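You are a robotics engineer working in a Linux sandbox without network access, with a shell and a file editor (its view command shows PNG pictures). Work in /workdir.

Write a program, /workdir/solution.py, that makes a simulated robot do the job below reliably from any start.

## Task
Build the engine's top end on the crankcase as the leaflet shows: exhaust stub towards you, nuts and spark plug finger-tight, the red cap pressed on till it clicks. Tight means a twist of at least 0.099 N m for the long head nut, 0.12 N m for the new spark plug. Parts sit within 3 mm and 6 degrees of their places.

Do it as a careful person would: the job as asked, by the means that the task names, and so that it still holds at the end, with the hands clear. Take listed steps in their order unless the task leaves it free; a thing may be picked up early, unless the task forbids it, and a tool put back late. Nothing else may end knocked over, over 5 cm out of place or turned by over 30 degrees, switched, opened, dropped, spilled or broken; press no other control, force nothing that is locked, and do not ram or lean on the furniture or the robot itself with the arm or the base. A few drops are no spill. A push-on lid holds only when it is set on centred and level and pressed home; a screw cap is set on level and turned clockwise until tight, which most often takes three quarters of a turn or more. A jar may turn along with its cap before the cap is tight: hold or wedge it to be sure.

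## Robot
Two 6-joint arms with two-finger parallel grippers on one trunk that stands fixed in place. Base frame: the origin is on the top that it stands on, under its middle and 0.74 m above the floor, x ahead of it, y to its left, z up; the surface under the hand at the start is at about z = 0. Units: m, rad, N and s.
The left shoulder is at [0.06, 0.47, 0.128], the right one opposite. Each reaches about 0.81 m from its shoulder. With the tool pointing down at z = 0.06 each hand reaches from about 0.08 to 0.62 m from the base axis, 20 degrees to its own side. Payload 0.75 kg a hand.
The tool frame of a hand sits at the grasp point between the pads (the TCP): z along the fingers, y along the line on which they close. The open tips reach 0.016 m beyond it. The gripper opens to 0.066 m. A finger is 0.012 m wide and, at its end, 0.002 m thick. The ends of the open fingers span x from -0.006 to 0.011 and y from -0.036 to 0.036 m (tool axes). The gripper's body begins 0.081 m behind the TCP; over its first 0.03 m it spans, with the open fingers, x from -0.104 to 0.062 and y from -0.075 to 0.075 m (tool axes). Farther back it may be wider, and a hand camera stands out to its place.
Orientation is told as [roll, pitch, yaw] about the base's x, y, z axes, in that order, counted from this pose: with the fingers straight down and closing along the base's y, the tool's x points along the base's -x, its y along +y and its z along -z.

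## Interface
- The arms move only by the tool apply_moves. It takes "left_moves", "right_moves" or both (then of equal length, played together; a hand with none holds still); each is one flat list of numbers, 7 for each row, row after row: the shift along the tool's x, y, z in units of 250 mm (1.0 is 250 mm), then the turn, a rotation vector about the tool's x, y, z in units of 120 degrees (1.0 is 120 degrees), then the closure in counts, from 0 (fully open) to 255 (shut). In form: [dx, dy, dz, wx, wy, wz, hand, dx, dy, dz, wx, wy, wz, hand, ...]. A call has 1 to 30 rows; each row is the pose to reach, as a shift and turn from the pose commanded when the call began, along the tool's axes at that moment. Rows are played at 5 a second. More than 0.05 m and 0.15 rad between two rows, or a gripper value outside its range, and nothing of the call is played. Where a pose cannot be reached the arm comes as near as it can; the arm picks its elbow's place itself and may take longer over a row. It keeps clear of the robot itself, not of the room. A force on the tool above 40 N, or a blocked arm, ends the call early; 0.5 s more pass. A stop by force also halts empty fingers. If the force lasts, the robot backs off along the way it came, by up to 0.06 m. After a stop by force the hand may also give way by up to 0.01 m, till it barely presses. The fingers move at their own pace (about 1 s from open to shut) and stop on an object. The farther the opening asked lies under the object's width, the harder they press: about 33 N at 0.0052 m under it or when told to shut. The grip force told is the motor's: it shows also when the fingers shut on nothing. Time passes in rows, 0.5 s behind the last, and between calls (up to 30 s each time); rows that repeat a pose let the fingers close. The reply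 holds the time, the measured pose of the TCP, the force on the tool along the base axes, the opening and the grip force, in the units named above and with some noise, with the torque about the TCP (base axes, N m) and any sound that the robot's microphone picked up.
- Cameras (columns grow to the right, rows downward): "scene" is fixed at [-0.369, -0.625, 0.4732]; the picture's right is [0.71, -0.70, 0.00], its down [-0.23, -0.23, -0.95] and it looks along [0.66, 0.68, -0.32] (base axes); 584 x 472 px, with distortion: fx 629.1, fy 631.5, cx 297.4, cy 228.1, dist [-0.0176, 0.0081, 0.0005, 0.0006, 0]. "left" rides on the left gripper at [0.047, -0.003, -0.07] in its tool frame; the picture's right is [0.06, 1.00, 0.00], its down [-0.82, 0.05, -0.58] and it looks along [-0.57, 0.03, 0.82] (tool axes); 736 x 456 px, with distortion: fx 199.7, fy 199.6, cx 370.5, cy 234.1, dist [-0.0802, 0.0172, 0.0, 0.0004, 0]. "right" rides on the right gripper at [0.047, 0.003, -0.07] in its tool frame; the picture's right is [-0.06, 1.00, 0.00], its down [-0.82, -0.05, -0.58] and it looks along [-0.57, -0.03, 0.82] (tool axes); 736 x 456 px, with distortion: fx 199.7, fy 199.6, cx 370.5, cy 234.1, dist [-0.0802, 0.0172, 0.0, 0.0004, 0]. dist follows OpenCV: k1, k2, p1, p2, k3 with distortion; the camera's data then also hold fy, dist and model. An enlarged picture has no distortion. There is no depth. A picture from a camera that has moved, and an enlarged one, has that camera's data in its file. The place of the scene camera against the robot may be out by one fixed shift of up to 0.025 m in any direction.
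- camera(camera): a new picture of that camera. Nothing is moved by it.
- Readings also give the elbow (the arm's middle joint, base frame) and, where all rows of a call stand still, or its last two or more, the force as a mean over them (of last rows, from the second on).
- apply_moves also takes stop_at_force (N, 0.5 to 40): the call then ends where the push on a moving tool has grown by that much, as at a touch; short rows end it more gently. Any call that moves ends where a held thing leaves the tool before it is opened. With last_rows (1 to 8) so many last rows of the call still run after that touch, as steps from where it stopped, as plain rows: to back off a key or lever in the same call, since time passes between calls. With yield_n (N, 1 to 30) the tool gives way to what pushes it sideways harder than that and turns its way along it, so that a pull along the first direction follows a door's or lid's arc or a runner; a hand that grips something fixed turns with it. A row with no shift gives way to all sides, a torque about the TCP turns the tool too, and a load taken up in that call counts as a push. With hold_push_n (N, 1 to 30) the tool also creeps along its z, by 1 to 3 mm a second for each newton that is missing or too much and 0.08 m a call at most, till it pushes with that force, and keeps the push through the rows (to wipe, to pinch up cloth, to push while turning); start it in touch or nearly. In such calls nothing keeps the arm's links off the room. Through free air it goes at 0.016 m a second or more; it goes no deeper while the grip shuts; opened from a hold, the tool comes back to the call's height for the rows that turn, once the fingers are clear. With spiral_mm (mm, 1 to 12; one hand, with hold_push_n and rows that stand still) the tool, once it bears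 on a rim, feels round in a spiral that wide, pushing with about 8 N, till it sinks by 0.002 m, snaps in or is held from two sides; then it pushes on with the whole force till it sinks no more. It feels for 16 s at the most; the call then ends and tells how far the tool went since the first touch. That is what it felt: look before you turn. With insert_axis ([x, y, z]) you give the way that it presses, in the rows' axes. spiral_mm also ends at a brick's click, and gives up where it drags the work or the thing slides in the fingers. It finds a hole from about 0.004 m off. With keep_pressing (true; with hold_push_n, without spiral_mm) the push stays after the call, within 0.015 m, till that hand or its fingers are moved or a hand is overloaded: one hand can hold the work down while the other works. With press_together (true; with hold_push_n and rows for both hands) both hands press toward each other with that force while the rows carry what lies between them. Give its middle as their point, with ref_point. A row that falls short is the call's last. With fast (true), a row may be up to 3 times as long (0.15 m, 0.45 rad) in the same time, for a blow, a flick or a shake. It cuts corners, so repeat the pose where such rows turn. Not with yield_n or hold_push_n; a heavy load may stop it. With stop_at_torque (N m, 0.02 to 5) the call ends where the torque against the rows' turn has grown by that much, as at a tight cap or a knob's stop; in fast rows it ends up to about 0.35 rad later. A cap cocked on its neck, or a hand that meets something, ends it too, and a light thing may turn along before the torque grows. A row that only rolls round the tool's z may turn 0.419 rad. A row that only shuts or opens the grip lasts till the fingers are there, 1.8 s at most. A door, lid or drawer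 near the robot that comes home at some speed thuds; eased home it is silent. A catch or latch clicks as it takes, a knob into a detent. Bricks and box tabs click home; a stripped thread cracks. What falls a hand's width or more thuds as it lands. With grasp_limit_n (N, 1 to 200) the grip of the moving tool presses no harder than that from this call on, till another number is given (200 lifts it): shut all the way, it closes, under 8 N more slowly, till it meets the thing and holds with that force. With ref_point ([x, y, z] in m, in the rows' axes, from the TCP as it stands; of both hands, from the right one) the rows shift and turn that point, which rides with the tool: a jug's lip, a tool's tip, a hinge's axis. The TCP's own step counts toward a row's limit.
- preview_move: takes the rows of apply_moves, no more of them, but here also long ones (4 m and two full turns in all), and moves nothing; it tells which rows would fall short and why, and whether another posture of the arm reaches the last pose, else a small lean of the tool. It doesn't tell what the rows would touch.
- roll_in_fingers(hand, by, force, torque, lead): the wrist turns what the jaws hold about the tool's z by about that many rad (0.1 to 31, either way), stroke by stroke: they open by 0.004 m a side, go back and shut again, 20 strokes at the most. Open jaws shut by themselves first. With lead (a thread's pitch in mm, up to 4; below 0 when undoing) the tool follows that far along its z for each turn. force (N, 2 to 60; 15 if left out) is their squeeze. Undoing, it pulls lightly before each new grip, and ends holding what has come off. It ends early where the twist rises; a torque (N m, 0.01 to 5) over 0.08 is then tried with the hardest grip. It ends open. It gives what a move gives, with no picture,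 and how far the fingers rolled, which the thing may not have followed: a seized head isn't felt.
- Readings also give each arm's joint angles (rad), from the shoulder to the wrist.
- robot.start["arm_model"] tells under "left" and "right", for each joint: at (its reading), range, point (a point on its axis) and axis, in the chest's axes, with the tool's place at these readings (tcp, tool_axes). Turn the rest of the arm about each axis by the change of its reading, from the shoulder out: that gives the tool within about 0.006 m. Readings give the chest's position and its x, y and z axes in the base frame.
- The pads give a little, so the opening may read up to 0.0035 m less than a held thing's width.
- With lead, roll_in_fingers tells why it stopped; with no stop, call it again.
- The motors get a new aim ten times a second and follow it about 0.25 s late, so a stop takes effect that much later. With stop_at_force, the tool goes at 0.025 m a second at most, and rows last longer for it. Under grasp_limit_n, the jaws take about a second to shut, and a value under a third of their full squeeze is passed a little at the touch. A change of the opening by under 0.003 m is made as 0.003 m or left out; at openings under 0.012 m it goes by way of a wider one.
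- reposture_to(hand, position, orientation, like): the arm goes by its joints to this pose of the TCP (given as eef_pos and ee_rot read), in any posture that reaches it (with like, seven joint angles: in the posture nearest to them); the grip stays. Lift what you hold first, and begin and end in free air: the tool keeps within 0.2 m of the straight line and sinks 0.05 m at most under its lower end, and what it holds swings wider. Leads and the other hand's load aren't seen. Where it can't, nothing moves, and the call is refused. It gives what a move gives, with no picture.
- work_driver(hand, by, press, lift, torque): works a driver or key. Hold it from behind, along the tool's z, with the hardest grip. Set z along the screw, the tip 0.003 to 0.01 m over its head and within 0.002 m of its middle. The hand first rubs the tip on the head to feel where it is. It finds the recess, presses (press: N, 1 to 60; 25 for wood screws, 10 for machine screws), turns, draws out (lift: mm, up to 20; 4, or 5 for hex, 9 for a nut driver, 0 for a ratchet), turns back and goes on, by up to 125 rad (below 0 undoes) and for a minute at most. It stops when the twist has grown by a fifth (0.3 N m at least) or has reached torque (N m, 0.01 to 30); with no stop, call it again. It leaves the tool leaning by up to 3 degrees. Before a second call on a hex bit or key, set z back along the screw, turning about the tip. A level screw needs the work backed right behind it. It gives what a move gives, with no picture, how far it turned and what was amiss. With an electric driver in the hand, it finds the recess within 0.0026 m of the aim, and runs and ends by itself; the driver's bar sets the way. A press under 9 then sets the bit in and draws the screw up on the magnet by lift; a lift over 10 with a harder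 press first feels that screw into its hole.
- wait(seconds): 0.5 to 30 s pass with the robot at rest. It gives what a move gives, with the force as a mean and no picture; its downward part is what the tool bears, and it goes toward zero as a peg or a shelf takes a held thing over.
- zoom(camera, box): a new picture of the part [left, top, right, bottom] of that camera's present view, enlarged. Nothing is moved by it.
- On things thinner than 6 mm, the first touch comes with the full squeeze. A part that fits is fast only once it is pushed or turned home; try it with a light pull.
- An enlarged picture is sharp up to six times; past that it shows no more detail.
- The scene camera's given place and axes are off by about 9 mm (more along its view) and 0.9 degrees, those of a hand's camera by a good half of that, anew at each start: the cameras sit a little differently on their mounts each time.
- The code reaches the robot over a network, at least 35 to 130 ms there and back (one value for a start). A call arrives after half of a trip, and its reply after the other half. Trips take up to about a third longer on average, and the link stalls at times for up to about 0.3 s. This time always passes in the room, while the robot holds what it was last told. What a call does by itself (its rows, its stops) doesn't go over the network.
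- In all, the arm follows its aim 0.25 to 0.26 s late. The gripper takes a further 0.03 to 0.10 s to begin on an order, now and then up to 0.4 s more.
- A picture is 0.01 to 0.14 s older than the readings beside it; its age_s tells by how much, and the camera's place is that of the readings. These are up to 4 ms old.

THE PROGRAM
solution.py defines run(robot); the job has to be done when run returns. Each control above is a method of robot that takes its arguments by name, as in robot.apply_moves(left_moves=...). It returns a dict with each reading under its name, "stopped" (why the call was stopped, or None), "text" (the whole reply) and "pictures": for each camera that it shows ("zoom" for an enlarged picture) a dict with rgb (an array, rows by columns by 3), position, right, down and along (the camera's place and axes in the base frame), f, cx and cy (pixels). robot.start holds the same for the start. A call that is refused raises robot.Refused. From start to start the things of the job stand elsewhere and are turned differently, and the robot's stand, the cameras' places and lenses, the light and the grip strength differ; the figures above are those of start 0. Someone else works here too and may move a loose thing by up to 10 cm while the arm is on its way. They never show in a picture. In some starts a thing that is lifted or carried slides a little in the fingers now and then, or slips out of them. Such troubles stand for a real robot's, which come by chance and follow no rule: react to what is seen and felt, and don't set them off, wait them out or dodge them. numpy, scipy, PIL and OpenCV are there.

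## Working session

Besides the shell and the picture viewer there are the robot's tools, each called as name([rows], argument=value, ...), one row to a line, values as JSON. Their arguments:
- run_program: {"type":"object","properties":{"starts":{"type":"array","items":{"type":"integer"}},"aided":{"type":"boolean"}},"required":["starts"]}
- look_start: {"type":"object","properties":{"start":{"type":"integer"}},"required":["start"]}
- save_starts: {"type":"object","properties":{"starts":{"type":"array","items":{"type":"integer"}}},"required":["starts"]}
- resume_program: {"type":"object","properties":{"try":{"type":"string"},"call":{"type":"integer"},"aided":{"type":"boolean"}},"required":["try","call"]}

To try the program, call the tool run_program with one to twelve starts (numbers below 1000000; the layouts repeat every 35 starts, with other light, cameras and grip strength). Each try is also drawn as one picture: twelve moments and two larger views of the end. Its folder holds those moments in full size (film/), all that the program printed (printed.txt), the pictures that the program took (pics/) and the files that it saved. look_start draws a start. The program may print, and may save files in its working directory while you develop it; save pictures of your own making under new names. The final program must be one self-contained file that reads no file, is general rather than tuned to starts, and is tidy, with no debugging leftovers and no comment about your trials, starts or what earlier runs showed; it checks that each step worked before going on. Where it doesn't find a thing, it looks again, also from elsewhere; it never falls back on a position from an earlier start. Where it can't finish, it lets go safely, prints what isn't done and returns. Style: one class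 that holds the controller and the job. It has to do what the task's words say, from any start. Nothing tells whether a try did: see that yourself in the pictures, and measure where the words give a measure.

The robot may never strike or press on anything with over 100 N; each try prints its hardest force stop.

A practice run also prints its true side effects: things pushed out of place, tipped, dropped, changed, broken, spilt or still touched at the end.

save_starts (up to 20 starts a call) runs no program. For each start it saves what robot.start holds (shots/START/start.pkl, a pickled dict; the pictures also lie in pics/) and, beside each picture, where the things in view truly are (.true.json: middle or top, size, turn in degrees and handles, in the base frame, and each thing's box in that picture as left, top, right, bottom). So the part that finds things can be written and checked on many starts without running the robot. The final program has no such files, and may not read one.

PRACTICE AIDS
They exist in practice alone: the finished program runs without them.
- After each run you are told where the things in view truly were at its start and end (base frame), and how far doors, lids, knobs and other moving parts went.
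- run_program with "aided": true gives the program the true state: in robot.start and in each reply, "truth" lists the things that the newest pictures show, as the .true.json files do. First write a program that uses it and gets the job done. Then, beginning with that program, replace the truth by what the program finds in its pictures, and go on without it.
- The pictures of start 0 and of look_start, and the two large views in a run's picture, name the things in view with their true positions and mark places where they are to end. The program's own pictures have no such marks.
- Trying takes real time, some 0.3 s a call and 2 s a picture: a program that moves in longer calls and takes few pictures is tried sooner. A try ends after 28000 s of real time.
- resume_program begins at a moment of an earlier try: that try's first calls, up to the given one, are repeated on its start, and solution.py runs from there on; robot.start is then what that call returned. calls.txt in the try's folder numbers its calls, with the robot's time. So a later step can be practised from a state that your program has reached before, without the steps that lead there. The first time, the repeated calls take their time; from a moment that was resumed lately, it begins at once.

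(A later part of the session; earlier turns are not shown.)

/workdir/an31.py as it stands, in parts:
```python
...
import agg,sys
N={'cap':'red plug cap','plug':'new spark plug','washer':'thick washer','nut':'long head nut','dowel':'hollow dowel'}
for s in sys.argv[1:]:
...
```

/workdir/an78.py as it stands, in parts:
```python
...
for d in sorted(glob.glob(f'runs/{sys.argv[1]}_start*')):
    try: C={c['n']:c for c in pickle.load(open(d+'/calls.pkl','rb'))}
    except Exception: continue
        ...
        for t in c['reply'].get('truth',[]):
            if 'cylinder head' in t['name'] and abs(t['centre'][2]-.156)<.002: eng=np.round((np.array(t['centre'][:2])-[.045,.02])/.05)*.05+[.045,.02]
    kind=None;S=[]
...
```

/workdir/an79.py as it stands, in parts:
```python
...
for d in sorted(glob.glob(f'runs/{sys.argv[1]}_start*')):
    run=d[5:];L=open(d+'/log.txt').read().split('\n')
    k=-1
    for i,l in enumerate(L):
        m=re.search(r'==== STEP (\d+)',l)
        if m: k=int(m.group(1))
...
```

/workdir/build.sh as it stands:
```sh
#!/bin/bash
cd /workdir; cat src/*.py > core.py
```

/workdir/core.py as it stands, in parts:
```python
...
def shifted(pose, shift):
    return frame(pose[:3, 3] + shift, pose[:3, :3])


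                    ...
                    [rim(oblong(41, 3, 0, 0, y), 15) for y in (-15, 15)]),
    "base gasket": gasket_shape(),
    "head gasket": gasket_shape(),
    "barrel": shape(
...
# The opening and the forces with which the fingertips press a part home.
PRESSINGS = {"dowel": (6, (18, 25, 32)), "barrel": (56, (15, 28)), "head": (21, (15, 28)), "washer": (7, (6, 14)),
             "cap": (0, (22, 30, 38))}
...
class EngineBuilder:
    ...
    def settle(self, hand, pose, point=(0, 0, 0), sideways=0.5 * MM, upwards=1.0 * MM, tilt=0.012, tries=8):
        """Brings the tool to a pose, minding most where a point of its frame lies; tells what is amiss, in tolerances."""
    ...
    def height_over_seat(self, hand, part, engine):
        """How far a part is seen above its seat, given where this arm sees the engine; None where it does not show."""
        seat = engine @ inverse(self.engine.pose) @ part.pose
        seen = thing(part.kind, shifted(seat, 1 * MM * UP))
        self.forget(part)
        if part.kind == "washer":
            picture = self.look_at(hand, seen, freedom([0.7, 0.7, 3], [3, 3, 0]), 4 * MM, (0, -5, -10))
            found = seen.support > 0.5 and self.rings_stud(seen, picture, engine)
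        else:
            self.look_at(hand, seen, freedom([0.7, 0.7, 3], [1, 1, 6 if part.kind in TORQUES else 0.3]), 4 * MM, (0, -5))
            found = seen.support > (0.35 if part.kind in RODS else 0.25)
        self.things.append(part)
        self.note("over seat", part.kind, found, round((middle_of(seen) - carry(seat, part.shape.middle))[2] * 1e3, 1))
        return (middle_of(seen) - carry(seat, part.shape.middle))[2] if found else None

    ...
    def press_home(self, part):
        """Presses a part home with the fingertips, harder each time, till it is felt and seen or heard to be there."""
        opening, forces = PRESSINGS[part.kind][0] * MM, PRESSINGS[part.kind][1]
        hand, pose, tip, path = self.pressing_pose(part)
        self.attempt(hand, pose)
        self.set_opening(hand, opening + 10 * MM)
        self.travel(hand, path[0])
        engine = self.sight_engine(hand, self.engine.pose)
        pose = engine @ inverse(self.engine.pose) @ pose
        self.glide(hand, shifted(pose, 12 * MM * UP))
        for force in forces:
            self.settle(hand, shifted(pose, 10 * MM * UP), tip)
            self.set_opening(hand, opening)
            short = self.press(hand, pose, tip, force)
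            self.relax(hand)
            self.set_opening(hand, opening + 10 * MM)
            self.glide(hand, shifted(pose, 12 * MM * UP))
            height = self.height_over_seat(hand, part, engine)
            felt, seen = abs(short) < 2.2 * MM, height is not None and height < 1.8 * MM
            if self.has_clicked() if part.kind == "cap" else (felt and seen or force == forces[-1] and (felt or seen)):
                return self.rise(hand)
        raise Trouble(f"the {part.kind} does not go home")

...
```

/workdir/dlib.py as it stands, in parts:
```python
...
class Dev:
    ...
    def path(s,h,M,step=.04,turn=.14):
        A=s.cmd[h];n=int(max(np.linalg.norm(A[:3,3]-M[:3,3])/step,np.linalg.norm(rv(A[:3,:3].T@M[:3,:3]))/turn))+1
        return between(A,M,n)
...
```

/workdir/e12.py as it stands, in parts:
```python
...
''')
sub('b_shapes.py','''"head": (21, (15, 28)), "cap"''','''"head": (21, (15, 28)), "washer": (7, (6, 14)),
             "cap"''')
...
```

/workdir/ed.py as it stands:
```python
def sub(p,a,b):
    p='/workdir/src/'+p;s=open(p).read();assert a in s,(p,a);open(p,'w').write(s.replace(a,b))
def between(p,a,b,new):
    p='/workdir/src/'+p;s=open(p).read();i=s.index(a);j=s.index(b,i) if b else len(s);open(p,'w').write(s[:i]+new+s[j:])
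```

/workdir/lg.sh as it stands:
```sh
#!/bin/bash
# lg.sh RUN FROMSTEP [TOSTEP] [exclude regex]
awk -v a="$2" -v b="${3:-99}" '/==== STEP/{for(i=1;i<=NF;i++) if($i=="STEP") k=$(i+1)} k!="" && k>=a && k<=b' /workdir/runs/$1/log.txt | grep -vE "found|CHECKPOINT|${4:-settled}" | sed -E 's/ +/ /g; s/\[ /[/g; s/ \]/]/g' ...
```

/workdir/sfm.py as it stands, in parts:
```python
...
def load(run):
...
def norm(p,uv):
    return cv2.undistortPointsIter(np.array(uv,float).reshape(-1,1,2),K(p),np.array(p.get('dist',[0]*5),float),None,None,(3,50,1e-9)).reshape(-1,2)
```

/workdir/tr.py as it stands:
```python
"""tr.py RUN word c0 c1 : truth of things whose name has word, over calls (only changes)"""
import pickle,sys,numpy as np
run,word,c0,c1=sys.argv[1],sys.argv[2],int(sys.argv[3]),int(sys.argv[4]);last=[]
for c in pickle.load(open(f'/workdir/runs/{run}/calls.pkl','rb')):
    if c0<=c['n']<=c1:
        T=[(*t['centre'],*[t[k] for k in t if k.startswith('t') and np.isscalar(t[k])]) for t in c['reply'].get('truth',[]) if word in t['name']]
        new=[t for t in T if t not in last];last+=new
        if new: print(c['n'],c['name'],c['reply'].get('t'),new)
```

View /workdir/v/a.png

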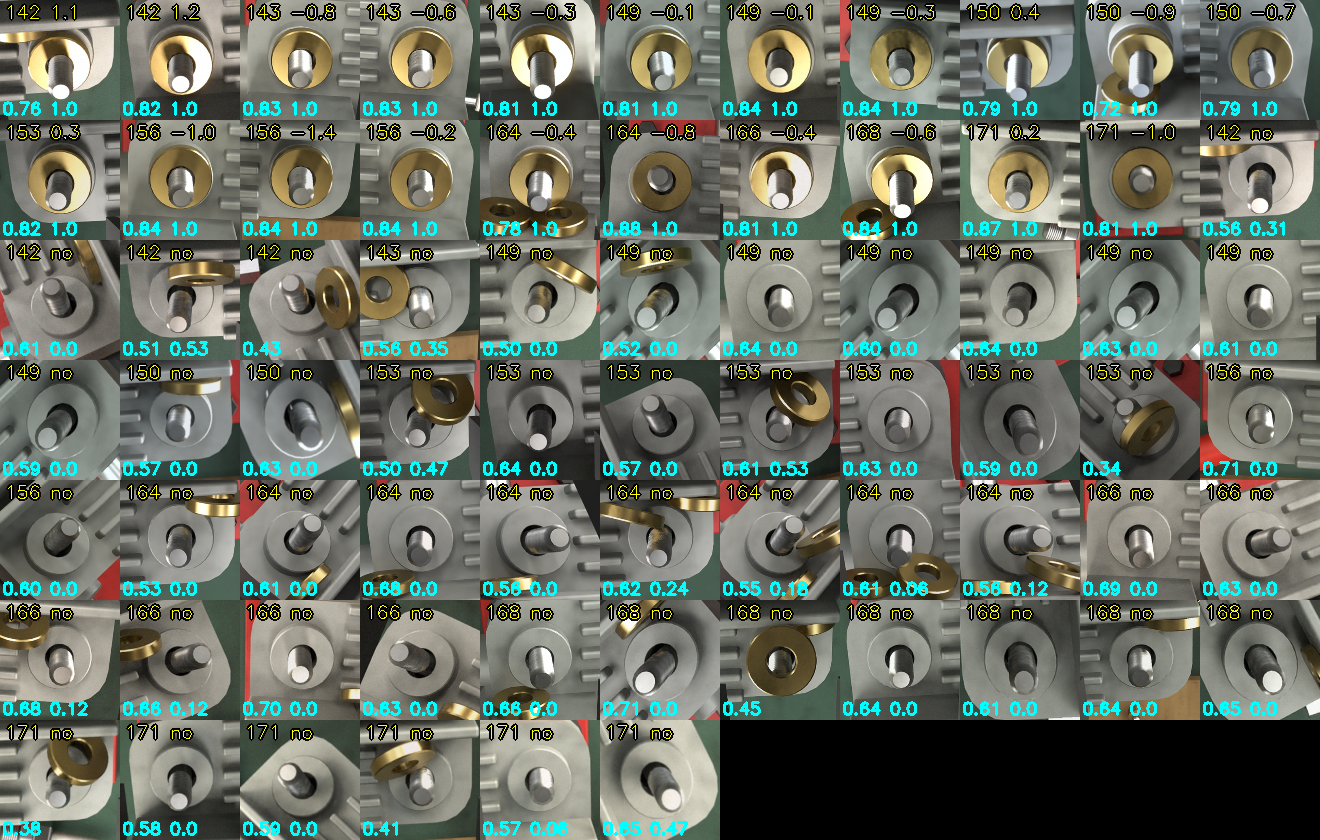

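```bash
cd /workdir && sed -i 's/found = seen.support > 0.5 and self.rings_stud/found = seen.support > 0.4 and self.rings_stud/' src/i_job.py && ./build.sh && cat > judge.py <<'E'
"""judge.py NNN : end state of aided runs from the logged truth, plus troubles"""
import pickle,glob,sys,re,numpy as np
S=[(-28,28),(28,-28),(28,28),(-28,-28)]
SEATS=[('dowel',*a,68) for a in S[:2]]+[('base gasket',0,0,69),('barrel',-15,0,104.5)]+[('dowel',*a,139.5) for a in S[:2]]+[('head gasket',0,0,140),('cylinder head',0,0,156)]+[('washer',*a,160.5) for a in S]+[('nut',*a,174) for a in S]+[('spark plug',0,0,193),('plug cap',0,0,223)]
for d in sorted(glob.glob(f'/workdir/runs/{sys.argv[1]}_start*')):
    try: C=pickle.load(open(d+'/calls.pkl','rb'))
    except Exception: print(d,'no calls');continue
    last={};eng=None
    for c in C:
        for t in c['reply'].get('truth',[]):
            if 'cylinder head' in t['name'] and abs(t['centre'][2]-.156)<.003: eng=np.round((np.array(t['centre'][:2])-[.045,.02])/.05)*.05+[.045,.02]
    bad=[]
    if eng is not None:
        for k,(w,*p) in enumerate(SEATS):
            p=np.array(p)+[*eng*1e3,0];o=None
            for c in C:
                for t in c['reply'].get('truth',[]):
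                    e=np.array(t['centre'])*1e3-p
                    if w in t['name'] and np.linalg.norm(e[:2])<12 and abs(e[2])<25: o=(e,t.get('tilt',0))
            if o is None: bad.append((k,w,'none'))
            elif np.linalg.norm(o[0])>2.3 or min(o[1],180-o[1])>4: bad.append((k,w,o[0].round(0).tolist(),o[1]))
    L=open(d+'/log.txt').read();k=-1;T=[]
    for l in L.split('\n'):
        m=re.search(r'==== STEP (\d+)',l)
        if m: k=int(m.group(1))
        m=re.search(r'\[(\d+) p(\d+)\] TROUBLE (.*)',l)
        if m: T.append(f'{k}@{m.group(1)}/p{m.group(2)} '+m.group(3).replace('the ','')[:42])
    tq=[round(float(np.mean(eval(m)[-3:])),2) for m in re.findall(r'tighten True (\[[^\]]*\])',L)]
    print(d.split('start')[1],'L%d'%(int(d.split('start')[1])%35),'OK' if eng is not None and not bad else ('BAD',bad[:5]),tq,re.findall(r'END (.*)',L),'CRASH' if 'Traceback' in L else '')
    if T: print('     ',' | '.join(T[:8]),'...%d'%len(T) if len(T)>8 else '')
E
python judge.py 034 | cut -c1-200 | grep -v "^  " ; python - <<'E'
import sys
sys.path.insert(0,'/workdir')
import core
E
free -m; df -h /workdir | tail -1
```

```text
142 L2 ('BAD', [(10, 'washer', [-6.0, -9.0, 6.0], 119), (11, 'washer', 'none'), (12, 'nut', 'none'), (13, 'nut', 'none'), (14, 'nut', 'none')]) [] ['t 2123.7 real 3092 cpu 498 rss 347'] 
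143 L3 ('BAD', [(9, 'washer', [-10.0, 4.0, -0.0], 0)]) [0.21, 0.2, 0.28, 0.31, 0.27] ['t 2358.9 real 3894 cpu 296 rss 321'] 
149 L9 ('BAD', [(11, 'washer', 'none'), (12, 'nut', 'none'), (13, 'nut', 'none'), (14, 'nut', 'none'), (15, 'nut', 'none')]) [] ['t 3059.3 real 4432 cpu 668 rss 315'] 
150 L10 ('BAD', [(1, 'dowel', [0.0, 0.0, 3.0], 3), (11, 'washer', 'none'), (12, 'nut', 'none'), (13, 'nut', 'none'), (14, 'nut', 'none')]) [] ['t 2867.4 real 3876 cpu 557 rss 320'] 
153 L13 ('BAD', [(8, 'washer', [-9.0, -5.0, -2.0], 28), (9, 'washer', [9.0, 5.0, -2.0], 34), (11, 'washer', [-5.0, 3.0, 6.0], 89), (12, 'nut', [0.0, 0.0, -3.0], 180), (13, 'nut', [0.0, 0.0, -3.0], 180
156 L16 ('BAD', [(11, 'washer', [-1.0, 4.0, 20.0], 3), (12, 'nut', 'none'), (13, 'nut', 'none'), (14, 'nut', 'none'), (15, 'nut', 'none')]) [] ['t 1554.6 real 2318 cpu 490 rss 317'] 
164 L24 ('BAD', [(10, 'washer', 'none'), (11, 'washer', 'none'), (12, 'nut', 'none'), (13, 'nut', 'none'), (14, 'nut', 'none')]) [] ['t 3352.9 real 4865 cpu 815 rss 317'] 
166 L26 ('BAD', [(9, 'washer', [0.0, -4.0, 16.0], 7), (10, 'washer', 'none'), (11, 'washer', 'none'), (12, 'nut', 'none'), (13, 'nut', 'none')]) [] ['t 2647.5 real 3810 cpu 566 rss 320'] 
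168 L28 ('BAD', [(8, 'washer', [0.0, -6.0, 14.0], 14), (10, 'washer', 'none'), (11, 'washer', 'none'), (12, 'nut', 'none'), (13, 'nut', 'none')]) [] ['t 3148.8 real 4939 cpu 713 rss 315'] 
171 L31 ('BAD', [(8, 'washer', [-10.0, -6.0, -2.0], 28), (9, 'washer', [-2.0, 8.0, 6.0], 99), (12, 'nut', [0.0, 0.0, -3.0], 180), (13, 'nut', [0.0, 0.0, -3.0], 0)]) [0.23, 0.21, 0.26, 0.22, 0.26] ['t 
               total        used        free      shared  buff/cache   available
Mem:            3984         437        3251          13         561        3547
Swap:              0           0           0
/dev/vda        252G  5.6G   76G   7% /
```

```bash
cd /workdir && W=140 ./lg.sh 034_start150 1 1 "plan|settled|colour" | tail -22 | cut -c1-140; python tr.py 034_start150 dowel 195 420 | cut -c1-200 | tail -12; grep -h -E "pressed (18|25|32)|over seat dowel" runs/034_start*/log.txt | sed -E 's/ +/ /g; s/\[ /[/g' | awk '{ if ($3=="pressed") {gsub(/\]/,"",$7); printf "%s:%s/", $4,$7} else printf "%s%s", $7, ($7<1.8?"\n":" ") }' | column -c 160
```

```text
[148 p58] ==== STEP 1 dowel
[148 p58] TRY dowel t 266.5 real 456 cpu 68
[152 p59] examine dowel [0.53, 0.53, 0.16, 0.18, 0.17, 0.23, 0.21, 0.19, 0.53] True [0.0605 -0.0512 0.0069]
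[155 p60] look dowel [0.66] [-0.5 0.1 -0.2 0. 0. 0.]
[157 p61] look dowel [0.01] [-0.2 0. 0. 0. 0. 0.]
[157 p61] TROUBLE the dowel is no longer where it was
[161 p61] TRY dowel t 291.9 real 472 cpu 70
[165 p62] examine dowel [0.61, 0.62, 0.21, 0.21, 0.19, 0.18, 0.2, 0.19, 0.62] True [0.1903 0.2402 0.0069]
[168 p63] look dowel [0.66] [-0.5 -2.1 -0.2 0. 0. 0.]
[170 p64] look dowel [0.71] [-0.1 -0.2 -0.3 0. 0. 0.]
[174 p65] look dowel [0.71] [-0.3 -0.2 -0.3 0. 0. 0.]
[175 p65] closed 0.0082 [-0.6 0.1 0.8 -1.8 -2.3 -1.5]
[178 p66] look dowel [0.8, 0.67, 0.7, 0.31] [-0.4 -0.1 -0.2 2.9 -2.4 -0.]
[179 p67] studs 0.54 [-0.5 -0.5 -0.2 -0.1 -0.1 -3.9]
[183 p68] look dowel [0.79, 0.6, 0.68, 0.43] [-0.1 -0. -0.1 -1.8 0.2 0.]
[184 p69] studs 0.61 [-0.2 0.1 -0.5 1. 0.1 -0.3]
[187 p69] lowered [-0.4 0.8 0.4] [10.0, -15.3, 8.1]
[191 p69] press home dowel right 2.9 -0.79
[195 p70] studs 0.57 [-0.6 0.4 1.3 0.6 -0.3 -5.5]
[202 p70] pressed 18 [-1.1 1.5 1.] [2.5, 0.2, 22.3] 
[206 p71] look dowel [0.57, 0.53] [-0.3 0.1 -0.1 -0.1 7. 0.]
[206 p71] over seat dowel True 0.9
346 apply_moves 576.2 [(0.267, 0.048, 0.07, 2)]
408 apply_moves 675.0 [(0.151, -0.098, 0.095, 0)]
409 apply_moves 678.5 [(0.325, -0.011, 0.206, 1)]
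410 zoom None [(0.325, -0.011, 0.205, 1)]
412 apply_moves 679.8 [(0.322, -0.008, 0.194, 0)]
413 apply_moves 680.6 [(0.321, -0.008, 0.188, 1)]
414 reposture_to 681.5 [(0.322, -0.008, 0.187, 0)]
415 zoom None [(0.322, -0.008, 0.186, 0)]
417 reposture_to 682.7 [(0.323, -0.008, 0.184, 1)]
418 reposture_to 683.5 [(0.323, -0.009, 0.184, 0)]
419 reposture_to 684.3 [(0.324, -0.01, 0.184, 0)]
420 reposture_to 685.2 [(0.324, -0.009, 0.184, 0)]bash: column: command not found
```

```bash
cd /workdir && cat > an80.py <<'E'
import pickle,glob,sys,re,numpy as np
for d in sorted(glob.glob(f'/workdir/runs/{sys.argv[1]}_start*')):
    try: C={c['n']:c for c in pickle.load(open(d+'/calls.pkl','rb'))}
    except Exception: continue
    out='';k=-1
    for l in open(d+'/log.txt'):
        m=re.search(r'==== STEP (\d+)',l)
        if m: k=int(m.group(1));out+=' || ' if k in(1,4,5) else ''
        m=re.search(r'pressed (18|25|32|30|36|24) \[([^\]]*)\]',l)
        if m and k<6 and k!=3: out+=' %s:f%s'%(m.group(1),m.group(2).split()[2])
        m=re.search(r'\[(\d+) p\d+\] over seat dowel \w+ (\S+)',l)
        if m:
            at=np.array([-28,28] if k in(0,4) else [28,-28]);z=68 if k<2 else 139.5;T='?'
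            for n in range(int(m.group(1)),int(m.group(1))-4,-1):
                for t in C[n]['reply'].get('truth',[]):
                    c=np.array(t['centre'])*1e3
                    if 'dowel' in t['name'] and abs(c[2]-z)<12 and np.abs((c[:2]-at-[45,20]+25)%50-25).max()<3: T=round(c[2]-z,1)
            out+=' s%s t%s'%(m.group(2),T)
    print(d[-3:],out)
E
python an80.py 034; python an80.py 031
```

```text
142  18:f-6.8 s-1.4 t0.0 25:f-7.1 s-1.5 t0.0 32:f-6.8 s-0.2 t0.0 ||  18:f2.8 s2.8 t0.0 25:f1.7 s2.1 t0.0 32:f1.9 s2.1 t0.0 ||  18:f-1.9 s-0.2 t-0.5 ||  18:f-0.5 s1.7 t0.5
143  18:f-3.4 s0.8 t0.0 25:f-0.1 s0.9 t0.0 ||  18:f2.4 s2.5 t2.0 25:f2.4 s1.7 t1.0 32:f0.9 s1.0 t0.0 ||  18:f-0.9 s0.5 t0.5 ||  18:f-0.4 s0.4 t0.5
149  18:f-7.6 s2.4 t3.0 25:f-0.1 s1.6 t2.0 ||  18:f-4.1 s0.0 t0.0 25:f-5. s-0.1 t0.0 32:f-7.4 s0.2 t0.0 ||  18:f-2.3 s-1.0 t-0.5 25:f-3.5 s-1.1 t-0.5 32:f-1.4 s-0.9 t-0.5 ||  18:f-2.4 s-0.9 t0.5 25:f-2.4 s-1.0 t-0.5 32:f-1.8 s-0.3 t0.5
150  18:f1.3 s1.0 t2.0 ||  18:f1. s0.9 t3.0 ||  18:f-1.1 s0.1 t0.5 ||  18:f-2.3 s-1.4 t0.5 25:f-1.5 s-1.0 t-0.5
153  18:f-6.4 s1.0 t0.0 25:f-0.6 s-0.2 t0.0 ||  18:f-1.5 s0.6 t0.0 ||  18:f-1. s6.3 t-0.5 25:f-0.8 s5.6 t0.5 32:f-0.4 s5.9 t0.5 ||  18:f-0.5 s1.4 t-0.5
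156  18:f-8.7 s-0.4 t0.0 25:f-0.3 s-0.9 t0.0 ||  18:f1.6 s2.1 t4.0 25:f0.1 s-0.0 t2.0 ||  18:f-1.5 s0.6 t-0.5 ||  18:f11.8 s0.5 t0.5 25:f-0.9 s-0.4 t0.5
164  18:f0.7 s1.6 t0.0 ||  18:f-4.1 s-0.4 t0.0 25:f-5.3 s-1.2 t0.0 32:f-7.6 s-1.7 t0.0 ||  18:f-1.9 s2.4 t0.5 25:f-1.7 s2.4 t-0.5 32:f-1.9 s3.0 t0.5 ||  18:f-0. s5.7 t0.5 25:f-0.6 s2.2 t0.5 32:f-1. s0.2 t-0.5
166  18:f0. s-0.1 t0.0 ||  18:f-0.3 s-1.1 t0.0 ||  18:f-1.3 s0.0 t-0.5 ||  18:f-1.1 s-0.9 t0.5
168  18:f1. s0.4 t1.0 ||  18:f-0.8 s0.3 t0.0 ||  18:f-1. s0.2 t-0.5 ||  18:f-1.4 s-1.1 t0.5
171  18:f0.4 s0.7 t2.0 ||  18:f1.5 s1.3 t0.0 ||  18:f-0.8 s1.2 t0.5 ||  18:f-1.1 s0.2 t-0.5
t13  18:f-0.8 s-0.4 t0.0 ||  18:f2.4 s2.2 t2.0 25:f0.7 s1.1 t0.0 ||  18:f-0.9 s0.3 t-0.5 ||  18:f-0.3 s1.3 t-0.5
t15  18:f-5.4 s-0.8 t0.0 25:f-8.2 s-1.3 t0.0 32:f-8.6 s-1.1 t0.0 ||  18:f-1.7 s-0.8 t0.0 ||  18:f-2.4 s-1.3 t0.5 25:f-2.4 s-0.7 t0.5 32:f-1.4 s-0.8 t0.5 ||  18:f-2. s1.0 t0.5
t28  18:f-1.5 s-1.0 t0.0 ||  18:f1. s-0.1 t2.0 ||  18:f-2.7 s-0.4 t0.5 25:f-2.1 s-0.5 t-0.5 ||  18:f-0.2 s-0.0 t0.5
t30  18:f-4.1 s-0.1 t0.0 25:f-1.3 s0.2 t0.0 ||  18:f-2.4 s-0.1 t0.0 25:f-5.6 s1.2 t0.0 32:f-6.1 s0.8 t0.0 ||  18:f-1.3 s1.0 t0.5 ||  18:f-2.6 s-1.7 t0.5 25:f-2.6 s-1.8 t-0.5 32:f-2.5 s-1.7 t-0.5
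t31  18:f-1. s-1.1 t0.0 ||  18:f-7.5 s2.5 t3.0 25:f0.2 s0.7 t2.0 ||  18:f-2.3 s-1.3 t0.5 25:f-2.3 s-1.6 t0.5 32:f-2.7 s-0.2 t-0.5 || 
t32  18:f0.9 s1.1 t0.0 ||  18:f1. s0.6 t0.0 ||  18:f-2. s-0.3 t0.5 ||  18:f-1.1 s-0.8 t-0.5
t34  18:f-0.6 s-1.0 t0.0 ||  18:f0.3 s0.8 t2.0 ||  18:f-1.8 s0.6 t-0.5 ||  18:f-2.4 s0.0 t-0.5 25:f-2.5 s-0.2 t-0.5 32:f-1.8 s-0.4 t-0.5
t43  18:f-1.9 s0.7 t0.0 ||  18:f0.1 s0.2 t0.0 ||  18:f-1.2 s0.9 t0.5 ||  18:f-2. s2.7 t0.5 25:f-2.1 s2.7 t0.5 32:f-2. s3.1 t0.5
t54  ||  ||  || 
t56  ||  ||  || 
t59  || 
t77  18:f-6.3 s0.7 t0.0 25:f-6.5 s0.9 t0.0 32:f-6. s1.0 t0.0 ||  18:f1.3 s2.1 t1.0 25:f-6. s1.9 t0.0 32:f-4. s1.7 t0.0 ||  18:f0.3 s1.2 t-0.5 ||  18:f-1.2 s-0.2 t0.5
```

```bash
cd /workdir && cat > e13.py <<'E'
from ed import *
sub('b_shapes.py','"dowel": (6, (18, 25, 32))','"dowel": (6, (32, 32, 32))')
sub('i_job.py','''with the fingertips, harder each time, till''','''with the fingertips, again and again, till''')
sub('i_job.py','''        for force in forces:
            self.settle(hand, shifted(pose, 10''','''        for count, force in enumerate(forces, 1):
            self.settle(hand, shifted(pose, 10''')
sub('i_job.py','force == forces[-1] and (felt or seen)','count == len(forces) and (felt or seen)')
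E
PYTHONPATH=. python e13.py && ./build.sh && python -c "import core" && cp core.py backup/core_before035.py
```

```text
(no output)
```

run_program(starts=[177,179,180,181,184,186,187,189,192,193], aided=true)

```text
start 177: the program ran to its end; ended at 2373 s after 1467 calls; force stops 3, the hardest at 40 N; side effects: none; picture: runs/035_start177/film.png
truly, at the start (base frame, m): grey base gasket middle [0.242, 0.283, 0.016], turned -103.0 degrees; copper head gasket middle [0.431, 0.3, 0.016], turned -122.0 degrees; black cylinder barrel middle [0.405, 0.149, 0.035], turned -91.0 degrees; finned cylinder head middle [0.184, 0.169, 0.015], turned 81.0 degrees; hollow dowel middle [0.209, 0.035, 0.007], turned 163.0 degrees; thick washer middle [0.333, -0.17, 0.021], turned -80.0 degrees; hollow dowel middle [0.449, -0.243, 0.016], turned 91.0 degrees; thick washer middle [0.341, -0.213, 0.021], turned -80.0 degrees; hollow dowel middle [0.454, -0.202, 0.016], turned 147.0 degrees; thick washer middle [0.349, -0.257, 0.021], turned -80.0 degrees; hollow dowel middle [0.364, 0.076, 0.007], turned 157.0 degrees; thick washer middle [0.357, -0.3, 0.021], turned -80.0 degrees; long head nut middle [0.141, -0.055, 0.007], turned 96.0 degrees; long head nut middle [0.148, 0.023, 0.007], turned -53.0 degrees; long head nut middle [0.406, 0.019, 0.007], turned -21.0 degrees; long head nut middle [0.186, -0.143, 0.007], turned 96.0 degrees
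truly, at the end (base frame, m): grey base gasket middle [0.294, -0.03, 0.069], turned 90.0 degrees; copper head gasket middle [0.295, -0.03, 0.14], turned 90.0 degrees; black cylinder barrel middle [0.28, -0.03, 0.104], turned -90.0 degrees; finned cylinder head middle [0.294, -0.03, 0.156], turned 90.0 degrees; thick washer middle [0.267, -0.058, 0.16], turned -24.0 degrees; hollow dowel middle [0.267, -0.002, 0.139], turned 157.0 degrees; hollow dowel middle [0.267, -0.002, 0.068], turned -178.0 degrees; thick washer middle [0.323, -0.059, 0.16], turned 43.0 degrees; hollow dowel middle [0.323, -0.058, 0.14], turned 157.0 degrees; long head nut middle [0.267, -0.002, 0.174], turned -77.0 degrees; long head nut middle [0.323, -0.058, 0.174], turned 93.0 degrees; long head nut middle [0.323, -0.002, 0.174], turned -140.0 degrees; long head nut middle [0.267, -0.058, 0.174], turned 36.0 degrees; new spark plug middle [0.294, -0.03, 0.193], turned 27.0 degrees; red plug cap middle [0.294, -0.03, 0.223], turned 123.0 degrees; new shoe middle [0.254, -0.482, 0.014], turned -90.0 degrees

start 179: the program ran to its end; ended at 1851 s after 1337 calls; force stops 2, the hardest at 40 N; side effects: engine head is still touched; picture: runs/035_start179/film.png
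truly, at the start (base frame, m): grey base gasket middle [0.289, 0.362, 0.016], turned -89.0 degrees; copper head gasket middle [0.491, 0.389, 0.016], turned -74.0 degrees; black cylinder barrel middle [0.409, 0.26, 0.035], turned -82.0 degrees; finned cylinder head middle [0.25, 0.259, 0.015], turned -91.0 degrees; hollow dowel middle [0.241, -0.268, 0.007], turned -139.0 degrees; thick washer middle [0.251, -0.054, 0.021], turned -89.0 degrees; thick washer middle [0.251, -0.098, 0.021], turned -89.0 degrees; hollow dowel middle [0.408, -0.013, 0.007], turned -172.0 degrees; thick washer middle [0.252, -0.142, 0.021], turned -89.0 degrees; hollow dowel middle [0.441, -0.101, 0.007], turned -12.0 degrees; thick washer middle [0.253, -0.186, 0.021], turned -89.0 degrees; long head nut middle [0.119, 0.036, 0.007], turned -25.0 degrees; long head nut middle [0.435, 0.13, 0.007], turned 53.0 degrees; long head nut middle [0.35, -0.247, 0.007], turned -35.0 degrees; long head nut middle [0.184, 0.064, 0.007], turned 147.0 degrees; new spark plug middle [0.473, 0.056, 0.01], turned -26.0 degrees
truly, at the end (base frame, m): grey base gasket middle [0.295, 0.071, 0.069], turned 0.0 degrees; copper head gasket middle [0.294, 0.075, 0.158], turned -180.0 degrees; black cylinder barrel middle [0.28, 0.071, 0.105], turned -90.0 degrees; finned cylinder head middle [0.269, 0.468, 0.262], turned 89.0 degrees; thick washer middle [0.251, -0.054, 0.021], turned -89.0 degrees; hollow dowel middle [0.323, 0.042, 0.139], turned -74.0 degrees; thick washer middle [0.251, -0.098, 0.021], turned -89.0 degrees; hollow dowel middle [0.267, 0.098, 0.14], turned -157.0 degrees; thick washer middle [0.252, -0.142, 0.021], turned -89.0 degrees; hollow dowel middle [0.267, 0.098, 0.068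], turned 156.0 degrees; thick washer middle [0.253, -0.186, 0.021], turned -89.0 degrees; long head nut middle [0.119, 0.036, 0.007], turned -25.0 degrees; long head nut middle [0.435, 0.13, 0.007], turned 53.0 degrees; long head nut middle [0.35, -0.247, 0.007], turned -35.0 degrees; long head nut middle [0.184, 0.064, 0.007], turned 147.0 degrees; new spark plug middle [0.473, 0.056, 0.01], turned -26.0 degrees
Stopped: no loose head was found. Not done: head, washer, washer, washer, washer, nut, nut, nut, nut, plug, cap.

start 180: the program ran to its end; ended at 2209 s after 1413 calls; force stops 3, the hardest at 40 N; side effects: none; picture: runs/035_start180/film.png
truly, at the start (base frame, m): grey base gasket middle [0.182, 0.284, 0.016], turned -107.0 degrees; copper head gasket middle [0.421, 0.228, 0.016], turned -111.0 degrees; black cylinder barrel middle [0.401, 0.103, 0.035], turned -105.0 degrees; finned cylinder head middle [0.187, 0.123, 0.015], turned -40.0 degrees; hollow dowel middle [0.16, -0.117, 0.007], turned 100.0 degrees; thick washer middle [0.308, -0.162, 0.021], turned -90.0 degrees; hollow dowel middle [0.367, -0.105, 0.007], turned 53.0 degrees; thick washer middle [0.308, -0.206, 0.021], turned -90.0 degrees; hollow dowel middle [0.17, -0.362, 0.007], turned -39.0 degrees; thick washer middle [0.308, -0.25, 0.021], turned -90.0 degrees; thick washer middle [0.308, -0.294, 0.021], turned -90.0 degrees; long head nut middle [0.238, -0.277, 0.016], turned -179.0 degrees; long head nut middle [0.279, 0.129, 0.007], turned 102.0 degrees; long head nut middle [0.327, -0.384, 0.007], turned 30.0 degrees; long head nut middle [0.539, -0.242, 0.007], turned 87.0 degrees; new spark plug middle [0.489, 0.09, 0.01], turned 42.0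 degrees
truly, at the end (base frame, m): grey base gasket middle [0.295, -0.031, 0.069], turned 90.0 degrees; copper head gasket middle [0.295, -0.03, 0.14], turned -90.0 degrees; black cylinder barrel middle [0.28, -0.03, 0.104], turned -90.0 degrees; finned cylinder head middle [0.295, -0.031, 0.156], turned -90.0 degrees; thick washer middle [0.267, -0.058, 0.16], turned 44.0 degrees; hollow dowel middle [0.267, -0.002, 0.139], turned -113.0 degrees; thick washer middle [0.323, -0.058, 0.16], turned 0.0 degrees; thick washer middle [0.323, -0.002, 0.16], turned -159.0 degrees; long head nut middle [0.267, -0.002, 0.174], turned -92.0 degrees; long head nut middle [0.323, -0.002, 0.174], turned 144.0 degrees; long head nut middle [0.267, -0.058, 0.174], turned 27.0 degrees; long head nut middle [0.323, -0.058, 0.174], turned 23.0 degrees; new spark plug middle [0.295, -0.031, 0.193], turned 149.0 degrees; red plug cap middle [0.295, -0.031, 0.223], turned -124.0 degrees; new shoe middle [0.254, -0.482, 0.014], turned -90.0 degrees; flange nut middle [0.295, -0.67, 0.093], turned -90.0 degrees

start 181: the program ran to its end; ended at 2484 s after 1588 calls; force stops 3, the hardest at 40 N; side effects: none; picture: runs/035_start181/film.png
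truly, at the start (base frame, m): grey base gasket middle [0.249, 0.279, 0.016], turned -110.0 degrees; copper head gasket middle [0.369, 0.336, 0.016], turned -94.0 degrees; black cylinder barrel middle [0.32, 0.135, 0.035], turned 65.0 degrees; finned cylinder head middle [0.125, -0.058, 0.015], turned -12.0 degrees; hollow dowel middle [0.256, -0.22, 0.016], turned 52.0 degrees; thick washer middle [0.324, -0.153, 0.021], turned -92.0 degrees; hollow dowel middle [0.465, -0.02, 0.007], turned -103.0 degrees; thick washer middle [0.322, -0.197, 0.021], turned -92.0 degrees; hollow dowel middle [0.211, -0.009, 0.007], turned 176.0 degrees; thick washer middle [0.321, -0.241, 0.021], turned -92.0 degrees; hollow dowel middle [0.183, -0.299, 0.007], turned 23.0 degrees; thick washer middle [0.319, -0.285, 0.021], turned -92.0 degrees; long head nut middle [0.574, -0.226, 0.007], turned -169.0 degrees; long head nut middle [0.172, -0.159, 0.007], turned -9.0 degrees; long head nut middle [0.448, 0.024, 0.007], turned 51.0 degrees; long head nut middle [0.361, 0.043, 0.007], turned 20.0 degrees
truly, at the end (base frame, m): grey base gasket middle [0.295, -0.03, 0.069], turned 90.0 degrees; copper head gasket middle [0.294, -0.03, 0.14], turned 0.0 degrees; black cylinder barrel middle [0.28, -0.03, 0.104], turned -90.0 degrees; finned cylinder head middle [0.295, -0.029, 0.156], turned -90.0 degrees; thick washer middle [0.323, -0.002, 0.16], turned -158.0 degrees; hollow dowel middle [0.323, -0.058, 0.068], turned -58.0 degrees; thick washer middle [0.267, -0.058, 0.16], turned -1.0 degrees; thick washer middle [0.267, -0.002, 0.16], turned -91.0 degrees; thick washer middle [0.323, -0.058, 0.16], turned 20.0 degrees; long head nut middle [0.323, -0.002, 0.174], turned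 -11.0 degrees; long head nut middle [0.267, -0.002, 0.174], turned -70.0 degrees; long head nut middle [0.323, -0.058, 0.174], turned 13.0 degrees; long head nut middle [0.267, -0.058, 0.174], turned 86.0 degrees; new spark plug middle [0.295, -0.029, 0.193], turned -155.0 degrees; red plug cap middle [0.295, -0.029, 0.223], turned -47.0 degrees; new shoe middle [0.255, -0.482, 0.014], turned -90.0 degrees

start 184: the program ran to its end; ended at 2138 s after 1419 calls; force stops 2, the hardest at 40 N; side effects: none; picture: runs/035_start184/film.png
truly, at the start (base frame, m): grey base gasket middle [0.177, 0.316, 0.016], turned -104.0 degrees; copper head gasket middle [0.436, 0.272, 0.016], turned -61.0 degrees; black cylinder barrel middle [0.44, -0.038, 0.035], turned -164.0 degrees; finned cylinder head middle [0.437, 0.116, 0.015], turned 84.0 degrees; hollow dowel middle [0.497, -0.263, 0.007], turned -160.0 degrees; thick washer middle [0.308, -0.162, 0.021], turned -90.0 degrees; hollow dowel middle [0.169, 0.021, 0.007], turned 154.0 degrees; thick washer middle [0.308, -0.206, 0.021], turned -90.0 degrees; thick washer middle [0.308, -0.25, 0.021], turned -90.0 degrees; hollow dowel middle [0.499, -0.317, 0.007], turned 8.0 degrees; thick washer middle [0.308, -0.294, 0.021], turned -90.0 degrees; long head nut middle [0.272, -0.352, 0.007], turned -152.0 degrees; long head nut middle [0.254, 0.138, 0.007], turned 36.0 degrees; long head nut middle [0.225, -0.01, 0.007], turned -163.0 degrees; long head nut middle [0.132, -0.091, 0.007], turned -41.0 degrees; new spark plug middle [0.227, -0.12, 0.01], turned 58.0 degrees
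truly, at the end (base frame, m): grey base gasket middle [0.296, -0.03, 0.069], turned 0.0 degrees; copper head gasket middle [0.296, -0.031, 0.14], turned -180.0 degrees; black cylinder barrel middle [0.28, -0.03, 0.104], turned -91.0 degrees; finned cylinder head middle [0.295, -0.031, 0.156], turned 90.0 degrees; thick washer middle [0.267, -0.057, 0.16], turned 44.0 degrees; thick washer middle [0.323, -0.002, 0.16], turned -129.0 degrees; thick washer middle [0.267, -0.002, 0.16], turned -88.0 degrees; thick washer middle [0.323, -0.058, 0.16], turned 20.0 degrees; long head nut middle [0.323, -0.002, 0.174], turned -89.0 degrees; long head nut middle [0.323, -0.058, 0.174], turned -163.0 degrees; long head nut middle [0.267, -0.002, 0.174], turned 103.0 degrees; long head nut middle [0.267, -0.058, 0.174], turned 31.0 degrees; new spark plug middle [0.295, -0.031, 0.193], turned -130.0 degrees; red plug cap middle [0.295, -0.031, 0.223], turned -176.0 degrees; new shoe middle [0.254, -0.482, 0.014], turned -90.0 degrees; flange nut middle [0.295, -0.67, 0.093], turned -90.0 degrees

start 186: the program ran to its end; ended at 2211 s after 1472 calls; force stops 2, the hardest at 40 N; side effects: none; picture: runs/035_start186/film.png
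truly, at the start (base frame, m): grey base gasket middle [0.192, 0.304, 0.016], turned -76.0 degrees; copper head gasket middle [0.363, 0.289, 0.016], turned -84.0 degrees; black cylinder barrel middle [0.411, 0.159, 0.035], turned -173.0 degrees; finned cylinder head middle [0.208, 0.17, 0.015], turned 165.0 degrees; hollow dowel middle [0.28, -0.357, 0.007], turned -135.0 degrees; thick washer middle [0.31, -0.16, 0.021], turned -89.0 degrees; hollow dowel middle [0.112, -0.234, 0.007], turned -161.0 degrees; thick washer middle [0.31, -0.204, 0.021], turned -89.0 degrees; hollow dowel middle [0.092, -0.14, 0.007], turned 36.0 degrees; thick washer middle [0.311, -0.248, 0.021], turned -89.0 degrees; hollow dowel middle [0.336, 0.077, 0.007], turned -94.0 degrees; thick washer middle [0.312, -0.292, 0.021], turned -89.0 degrees; long head nut middle [0.13, -0.117, 0.007], turned 36.0 degrees; long head nut middle [0.333, 0.121, 0.007], turned -57.0 degrees; long head nut middle [0.316, 0.043, 0.015], turned 61.0 degrees; long head nut middle [0.187, -0.285, 0.007], turned -96.0 degrees
truly, at the end (base frame, m): grey base gasket middle [0.295, -0.03, 0.069], turned -180.0 degrees; copper head gasket middle [0.295, -0.029, 0.14], turned 180.0 degrees; black cylinder barrel middle [0.28, -0.03, 0.104], turned -90.0 degrees; finned cylinder head middle [0.296, -0.029, 0.156], turned 90.0 degrees; thick washer middle [0.323, -0.002, 0.16], turned -158.0 degrees; thick washer middle [0.267, -0.058, 0.16], turned -23.0 degrees; thick washer middle [0.323, -0.058, 0.16], turned -1.0 degrees; thick washer middle [0.267, -0.002, 0.16], turned -2.0 degrees; long head nut middle [0.267, -0.058, 0.174], turned 34.0 degrees; long head nut middle [0.267, -0.002, 0.174],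 turned -74.0 degrees; long head nut middle [0.323, -0.058, 0.174], turned 60.0 degrees; long head nut middle [0.323, -0.002, 0.174], turned -84.0 degrees; new spark plug middle [0.296, -0.029, 0.193], turned 174.0 degrees; red plug cap middle [0.296, -0.029, 0.223], turned -62.0 degrees; new shoe middle [0.255, -0.482, 0.014], turned -90.0 degrees; flange nut middle [0.295, -0.67, 0.093], turned -90.0 degrees

start 187: the program ran to its end; ended at 2437 s after 1549 calls; force stops 3, the hardest at 40 N; side effects: none; picture: runs/035_start187/film.png
truly, at the start (base frame, m): grey base gasket middle [0.188, 0.284, 0.016], turned -91.0 degrees; copper head gasket middle [0.398, 0.297, 0.016], turned -73.0 degrees; black cylinder barrel middle [0.342, 0.065, 0.035], turned 45.0 degrees; finned cylinder head middle [0.339, 0.19, 0.015], turned -91.0 degrees; hollow dowel middle [0.464, -0.3, 0.007], turned 153.0 degrees; thick washer middle [0.258, -0.162, 0.021], turned -90.0 degrees; thick washer middle [0.258, -0.206, 0.021], turned -90.0 degrees; hollow dowel middle [0.06, -0.156, 0.007], turned 81.0 degrees; thick washer middle [0.258, -0.25, 0.021], turned -90.0 degrees; hollow dowel middle [-0.001, -0.157, 0.007], turned -59.0 degrees; thick washer middle [0.258, -0.294, 0.021], turned -90.0 degrees; long head nut middle [0.436, 0.011, 0.007], turned -113.0 degrees; long head nut middle [0.207, -0.311, 0.016], turned -62.0 degrees; long head nut middle [0.136, -0.26, 0.007], turned -91.0 degrees; long head nut middle [0.447, -0.257, 0.007], turned 5.0 degrees; new spark plug middle [0.172, -0.113, 0.013], turned 124.0 degrees
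truly, at the end (base frame, m): grey base gasket middle [0.245, -0.029, 0.069], turned 0.0 degrees; copper head gasket middle [0.246, -0.029, 0.14], turned 180.0 degrees; black cylinder barrel middle [0.23, -0.03, 0.104], turned -90.0 degrees; finned cylinder head middle [0.245, -0.03, 0.156], turned 90.0 degrees; thick washer middle [0.217, -0.002, 0.16], turned 65.0 degrees; thick washer middle [0.273, -0.002, 0.16], turned 23.0 degrees; thick washer middle [0.217, -0.058, 0.16], turned 23.0 degrees; thick washer middle [0.273, -0.058, 0.16], turned -116.0 degrees; long head nut middle [0.273, -0.002, 0.174], turned -61.0 degrees; long head nut middle [0.217, -0.002, 0.174], turned 84.0 degrees; long head nut middle [0.217, -0.058, 0.174], turned -157.0 degrees; long head nut middle [0.273, -0.058, 0.174], turned -86.0 degrees; new spark plug middle [0.245, -0.03, 0.193], turned 155.0 degrees; red plug cap middle [0.245, -0.03, 0.223], turned -27.0 degrees; flange nut middle [0.245, -0.67, 0.093], turned -90.0 degrees; new shoe middle [0.205, -0.482, 0.014], turned -90.0 degrees

start 189: the program ran to its end; ended at 2387 s after 1498 calls; force stops 1, the hardest at 40 N; side effects: none; picture: runs/035_start189/film.png
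truly, at the start (base frame, m): grey base gasket middle [0.129, 0.285, 0.016], turned -94.0 degrees; copper head gasket middle [0.414, 0.33, 0.016], turned -85.0 degrees; black cylinder barrel middle [0.355, 0.189, 0.035], turned 128.0 degrees; finned cylinder head middle [0.352, 0.054, 0.015], turned -71.0 degrees; thick washer middle [0.258, -0.112, 0.021], turned -90.0 degrees; hollow dowel middle [0.256, 0.188, 0.007], turned 44.0 degrees; thick washer middle [0.258, -0.156, 0.021], turned -90.0 degrees; hollow dowel middle [0.18, 0.086, 0.005], turned 72.0 degrees; thick washer middle [0.258, -0.2, 0.021], turned -90.0 degrees; hollow dowel middle [0.137, -0.176, 0.007], turned -65.0 degrees; thick washer middle [0.258, -0.244, 0.021], turned -90.0 degrees; long head nut middle [0.26, -0.341, 0.007], turned 94.0 degrees; long head nut middle [0.147, 0.053, 0.007], turned 131.0 degrees; long head nut middle [0.361, -0.326, 0.007], turned -89.0 degrees; long head nut middle [0.108, -0.318, 0.007], turned 64.0 degrees; new spark plug middle [0.2, -0.303, 0.01], turned -105.0 degrees
truly, at the end (base frame, m): grey base gasket middle [0.245, 0.02, 0.069], turned 0.0 degrees; copper head gasket middle [0.245, 0.02, 0.14], turned 0.0 degrees; black cylinder barrel middle [0.23, 0.02, 0.105], turned -90.0 degrees; finned cylinder head middle [0.245, 0.021, 0.156], turned 90.0 degrees; thick washer middle [0.217, 0.048, 0.16], turned -158.0 degrees; hollow dowel middle [0.273, -0.008, 0.068], turned 29.0 degrees; hollow dowel middle [0.217, 0.048, 0.068], turned -34.0 degrees; thick washer middle [0.273, 0.048, 0.16], turned -158.0 degrees; thick washer middle [0.273, -0.008, 0.16], turned -137.0 degrees; long head nut middle [0.273, 0.048, 0.174], turned -176.0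 degrees; long head nut middle [0.217, 0.048, 0.174], turned 110.0 degrees; long head nut middle [0.217, -0.008, 0.174], turned -55.0 degrees; long head nut middle [0.273, -0.008, 0.174], turned -108.0 degrees; new spark plug middle [0.245, 0.021, 0.193], turned 136.0 degrees; red plug cap middle [0.245, 0.021, 0.223], turned -160.0 degrees; flange nut middle [0.245, -0.62, 0.093], turned -90.0 degrees

start 192: the program ran to its end; ended at 2192 s after 1417 calls; force stops 3, the hardest at 40 N; side effects: none; picture: runs/035_start192/film.png
truly, at the start (base frame, m): grey base gasket middle [0.311, 0.315, 0.016], turned -115.0 degrees; copper head gasket middle [0.441, 0.269, 0.016], turned -100.0 degrees; black cylinder barrel middle [0.343, 0.152, 0.035], turned -91.0 degrees; finned cylinder head middle [0.119, -0.052, 0.015], turned -124.0 degrees; hollow dowel middle [0.169, -0.144, 0.007], turned 9.0 degrees; thick washer middle [0.308, -0.162, 0.021], turned -90.0 degrees; thick washer middle [0.308, -0.206, 0.021], turned -90.0 degrees; hollow dowel middle [0.216, -0.28, 0.005], turned -88.0 degrees; thick washer middle [0.308, -0.25, 0.021], turned -90.0 degrees; hollow dowel middle [0.404, -0.387, 0.007], turned -165.0 degrees; thick washer middle [0.308, -0.294, 0.021], turned -90.0 degrees; long head nut middle [0.215, 0.072, 0.007], turned 18.0 degrees; long head nut middle [0.406, 0.018, 0.007], turned 141.0 degrees; long head nut middle [0.477, -0.236, 0.007], turned -6.0 degrees; long head nut middle [0.419, -0.029, 0.007], turned -169.0 degrees; new spark plug middle [0.275, -0.335, 0.01], turned -75.0 degrees
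truly, at the end (base frame, m): grey base gasket middle [0.295, -0.03, 0.069], turned -1.0 degrees; copper head gasket middle [0.295, -0.03, 0.14], turned 0.0 degrees; black cylinder barrel middle [0.28, -0.03, 0.104], turned -90.0 degrees; finned cylinder head middle [0.295, -0.03, 0.156], turned 90.0 degrees; thick washer middle [0.266, -0.058, 0.16], turned 45.0 degrees; thick washer middle [0.323, -0.058, 0.16], turned 44.0 degrees; long head nut middle [0.267, -0.058, 0.174], turned -86.0 degrees; long head nut middle [0.323, -0.002, 0.174], turned 36.0 degrees; long head nut middle [0.267, -0.002, 0.174], turned 176.0 degrees; long head nut middle [0.323, -0.058, 0.174], turned 61.0 degrees; new spark plug middle [0.295, -0.03, 0.193], turned 2.0 degrees; red plug cap middle [0.295, -0.03, 0.223], turned -97.0 degrees; new shoe middle [0.255, -0.482, 0.014], turned -90.0 degrees; flange nut middle [0.295, -0.67, 0.093], turned -90.0 degrees; blue shoe spring middle [0.298, -0.643, 0.059], turned 175.0 degrees; new shoe middle [0.36, -0.482, 0.014], turned -90.0 degrees

start 193: the program ran to its end; ended at 2108 s after 1368 calls; force stops 2, the hardest at 40 N; side effects: none; picture: runs/035_start193/film.png
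truly, at the start (base frame, m): grey base gasket middle [0.209, 0.382, 0.016], turned -87.0 degrees; copper head gasket middle [0.402, 0.406, 0.016], turned -75.0 degrees; black cylinder barrel middle [0.349, 0.274, 0.035], turned 79.0 degrees; finned cylinder head middle [0.163, 0.164, 0.015], turned 99.0 degrees; hollow dowel middle [0.418, 0.006, 0.007], turned 89.0 degrees; thick washer middle [0.308, -0.062, 0.021], turned -90.0 degrees; hollow dowel middle [0.344, -0.277, 0.007], turned -153.0 degrees; thick washer middle [0.308, -0.106, 0.021], turned -90.0 degrees; hollow dowel middle [0.262, 0.142, 0.015], turned -143.0 degrees; thick washer middle [0.308, -0.15, 0.021], turned -90.0 degrees; hollow dowel middle [0.208, -0.133, 0.007], turned 36.0 degrees; thick washer middle [0.308, -0.194, 0.021], turned -90.0 degrees; long head nut middle [0.485, -0.084, 0.007], turned 59.0 degrees; long head nut middle [0.147, 0.031, 0.007], turned 112.0 degrees; long head nut middle [0.275, -0.11, 0.016], turned -171.0 degrees; long head nut middle [0.253, -0.17, 0.016], turned -172.0 degrees
truly, at the end (base frame, m): grey base gasket middle [0.296, 0.07, 0.069], turned 180.0 degrees; copper head gasket middle [0.295, 0.071, 0.14], turned 90.0 degrees; black cylinder barrel middle [0.28, 0.07, 0.104], turned -90.0 degrees; finned cylinder head middle [0.294, 0.07, 0.156], turned -90.0 degrees; hollow dowel middle [0.323, 0.042, 0.068], turned -150.0 degrees; thick washer middle [0.267, 0.042, 0.16], turned -159.0 degrees; thick washer middle [0.267, 0.098, 0.16], turned -174.0 degrees; hollow dowel middle [0.267, 0.098, 0.068], turned -96.0 degrees; thick washer middle [0.323, 0.098, 0.16], turned -151.0 degrees; thick washer middle [0.323, 0.042, 0.16], turned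 -79.0 degrees; long head nut middle [0.267, 0.098, 0.174], turned -77.0 degrees; long head nut middle [0.267, 0.042, 0.174], turned 74.0 degrees; long head nut middle [0.323, 0.042, 0.174], turned 159.0 degrees; long head nut middle [0.323, 0.098, 0.174], turned -86.0 degrees; new spark plug middle [0.294, 0.07, 0.193], turned 38.0 degrees; red plug cap middle [0.294, 0.07, 0.223], turned 169.0 degrees
```

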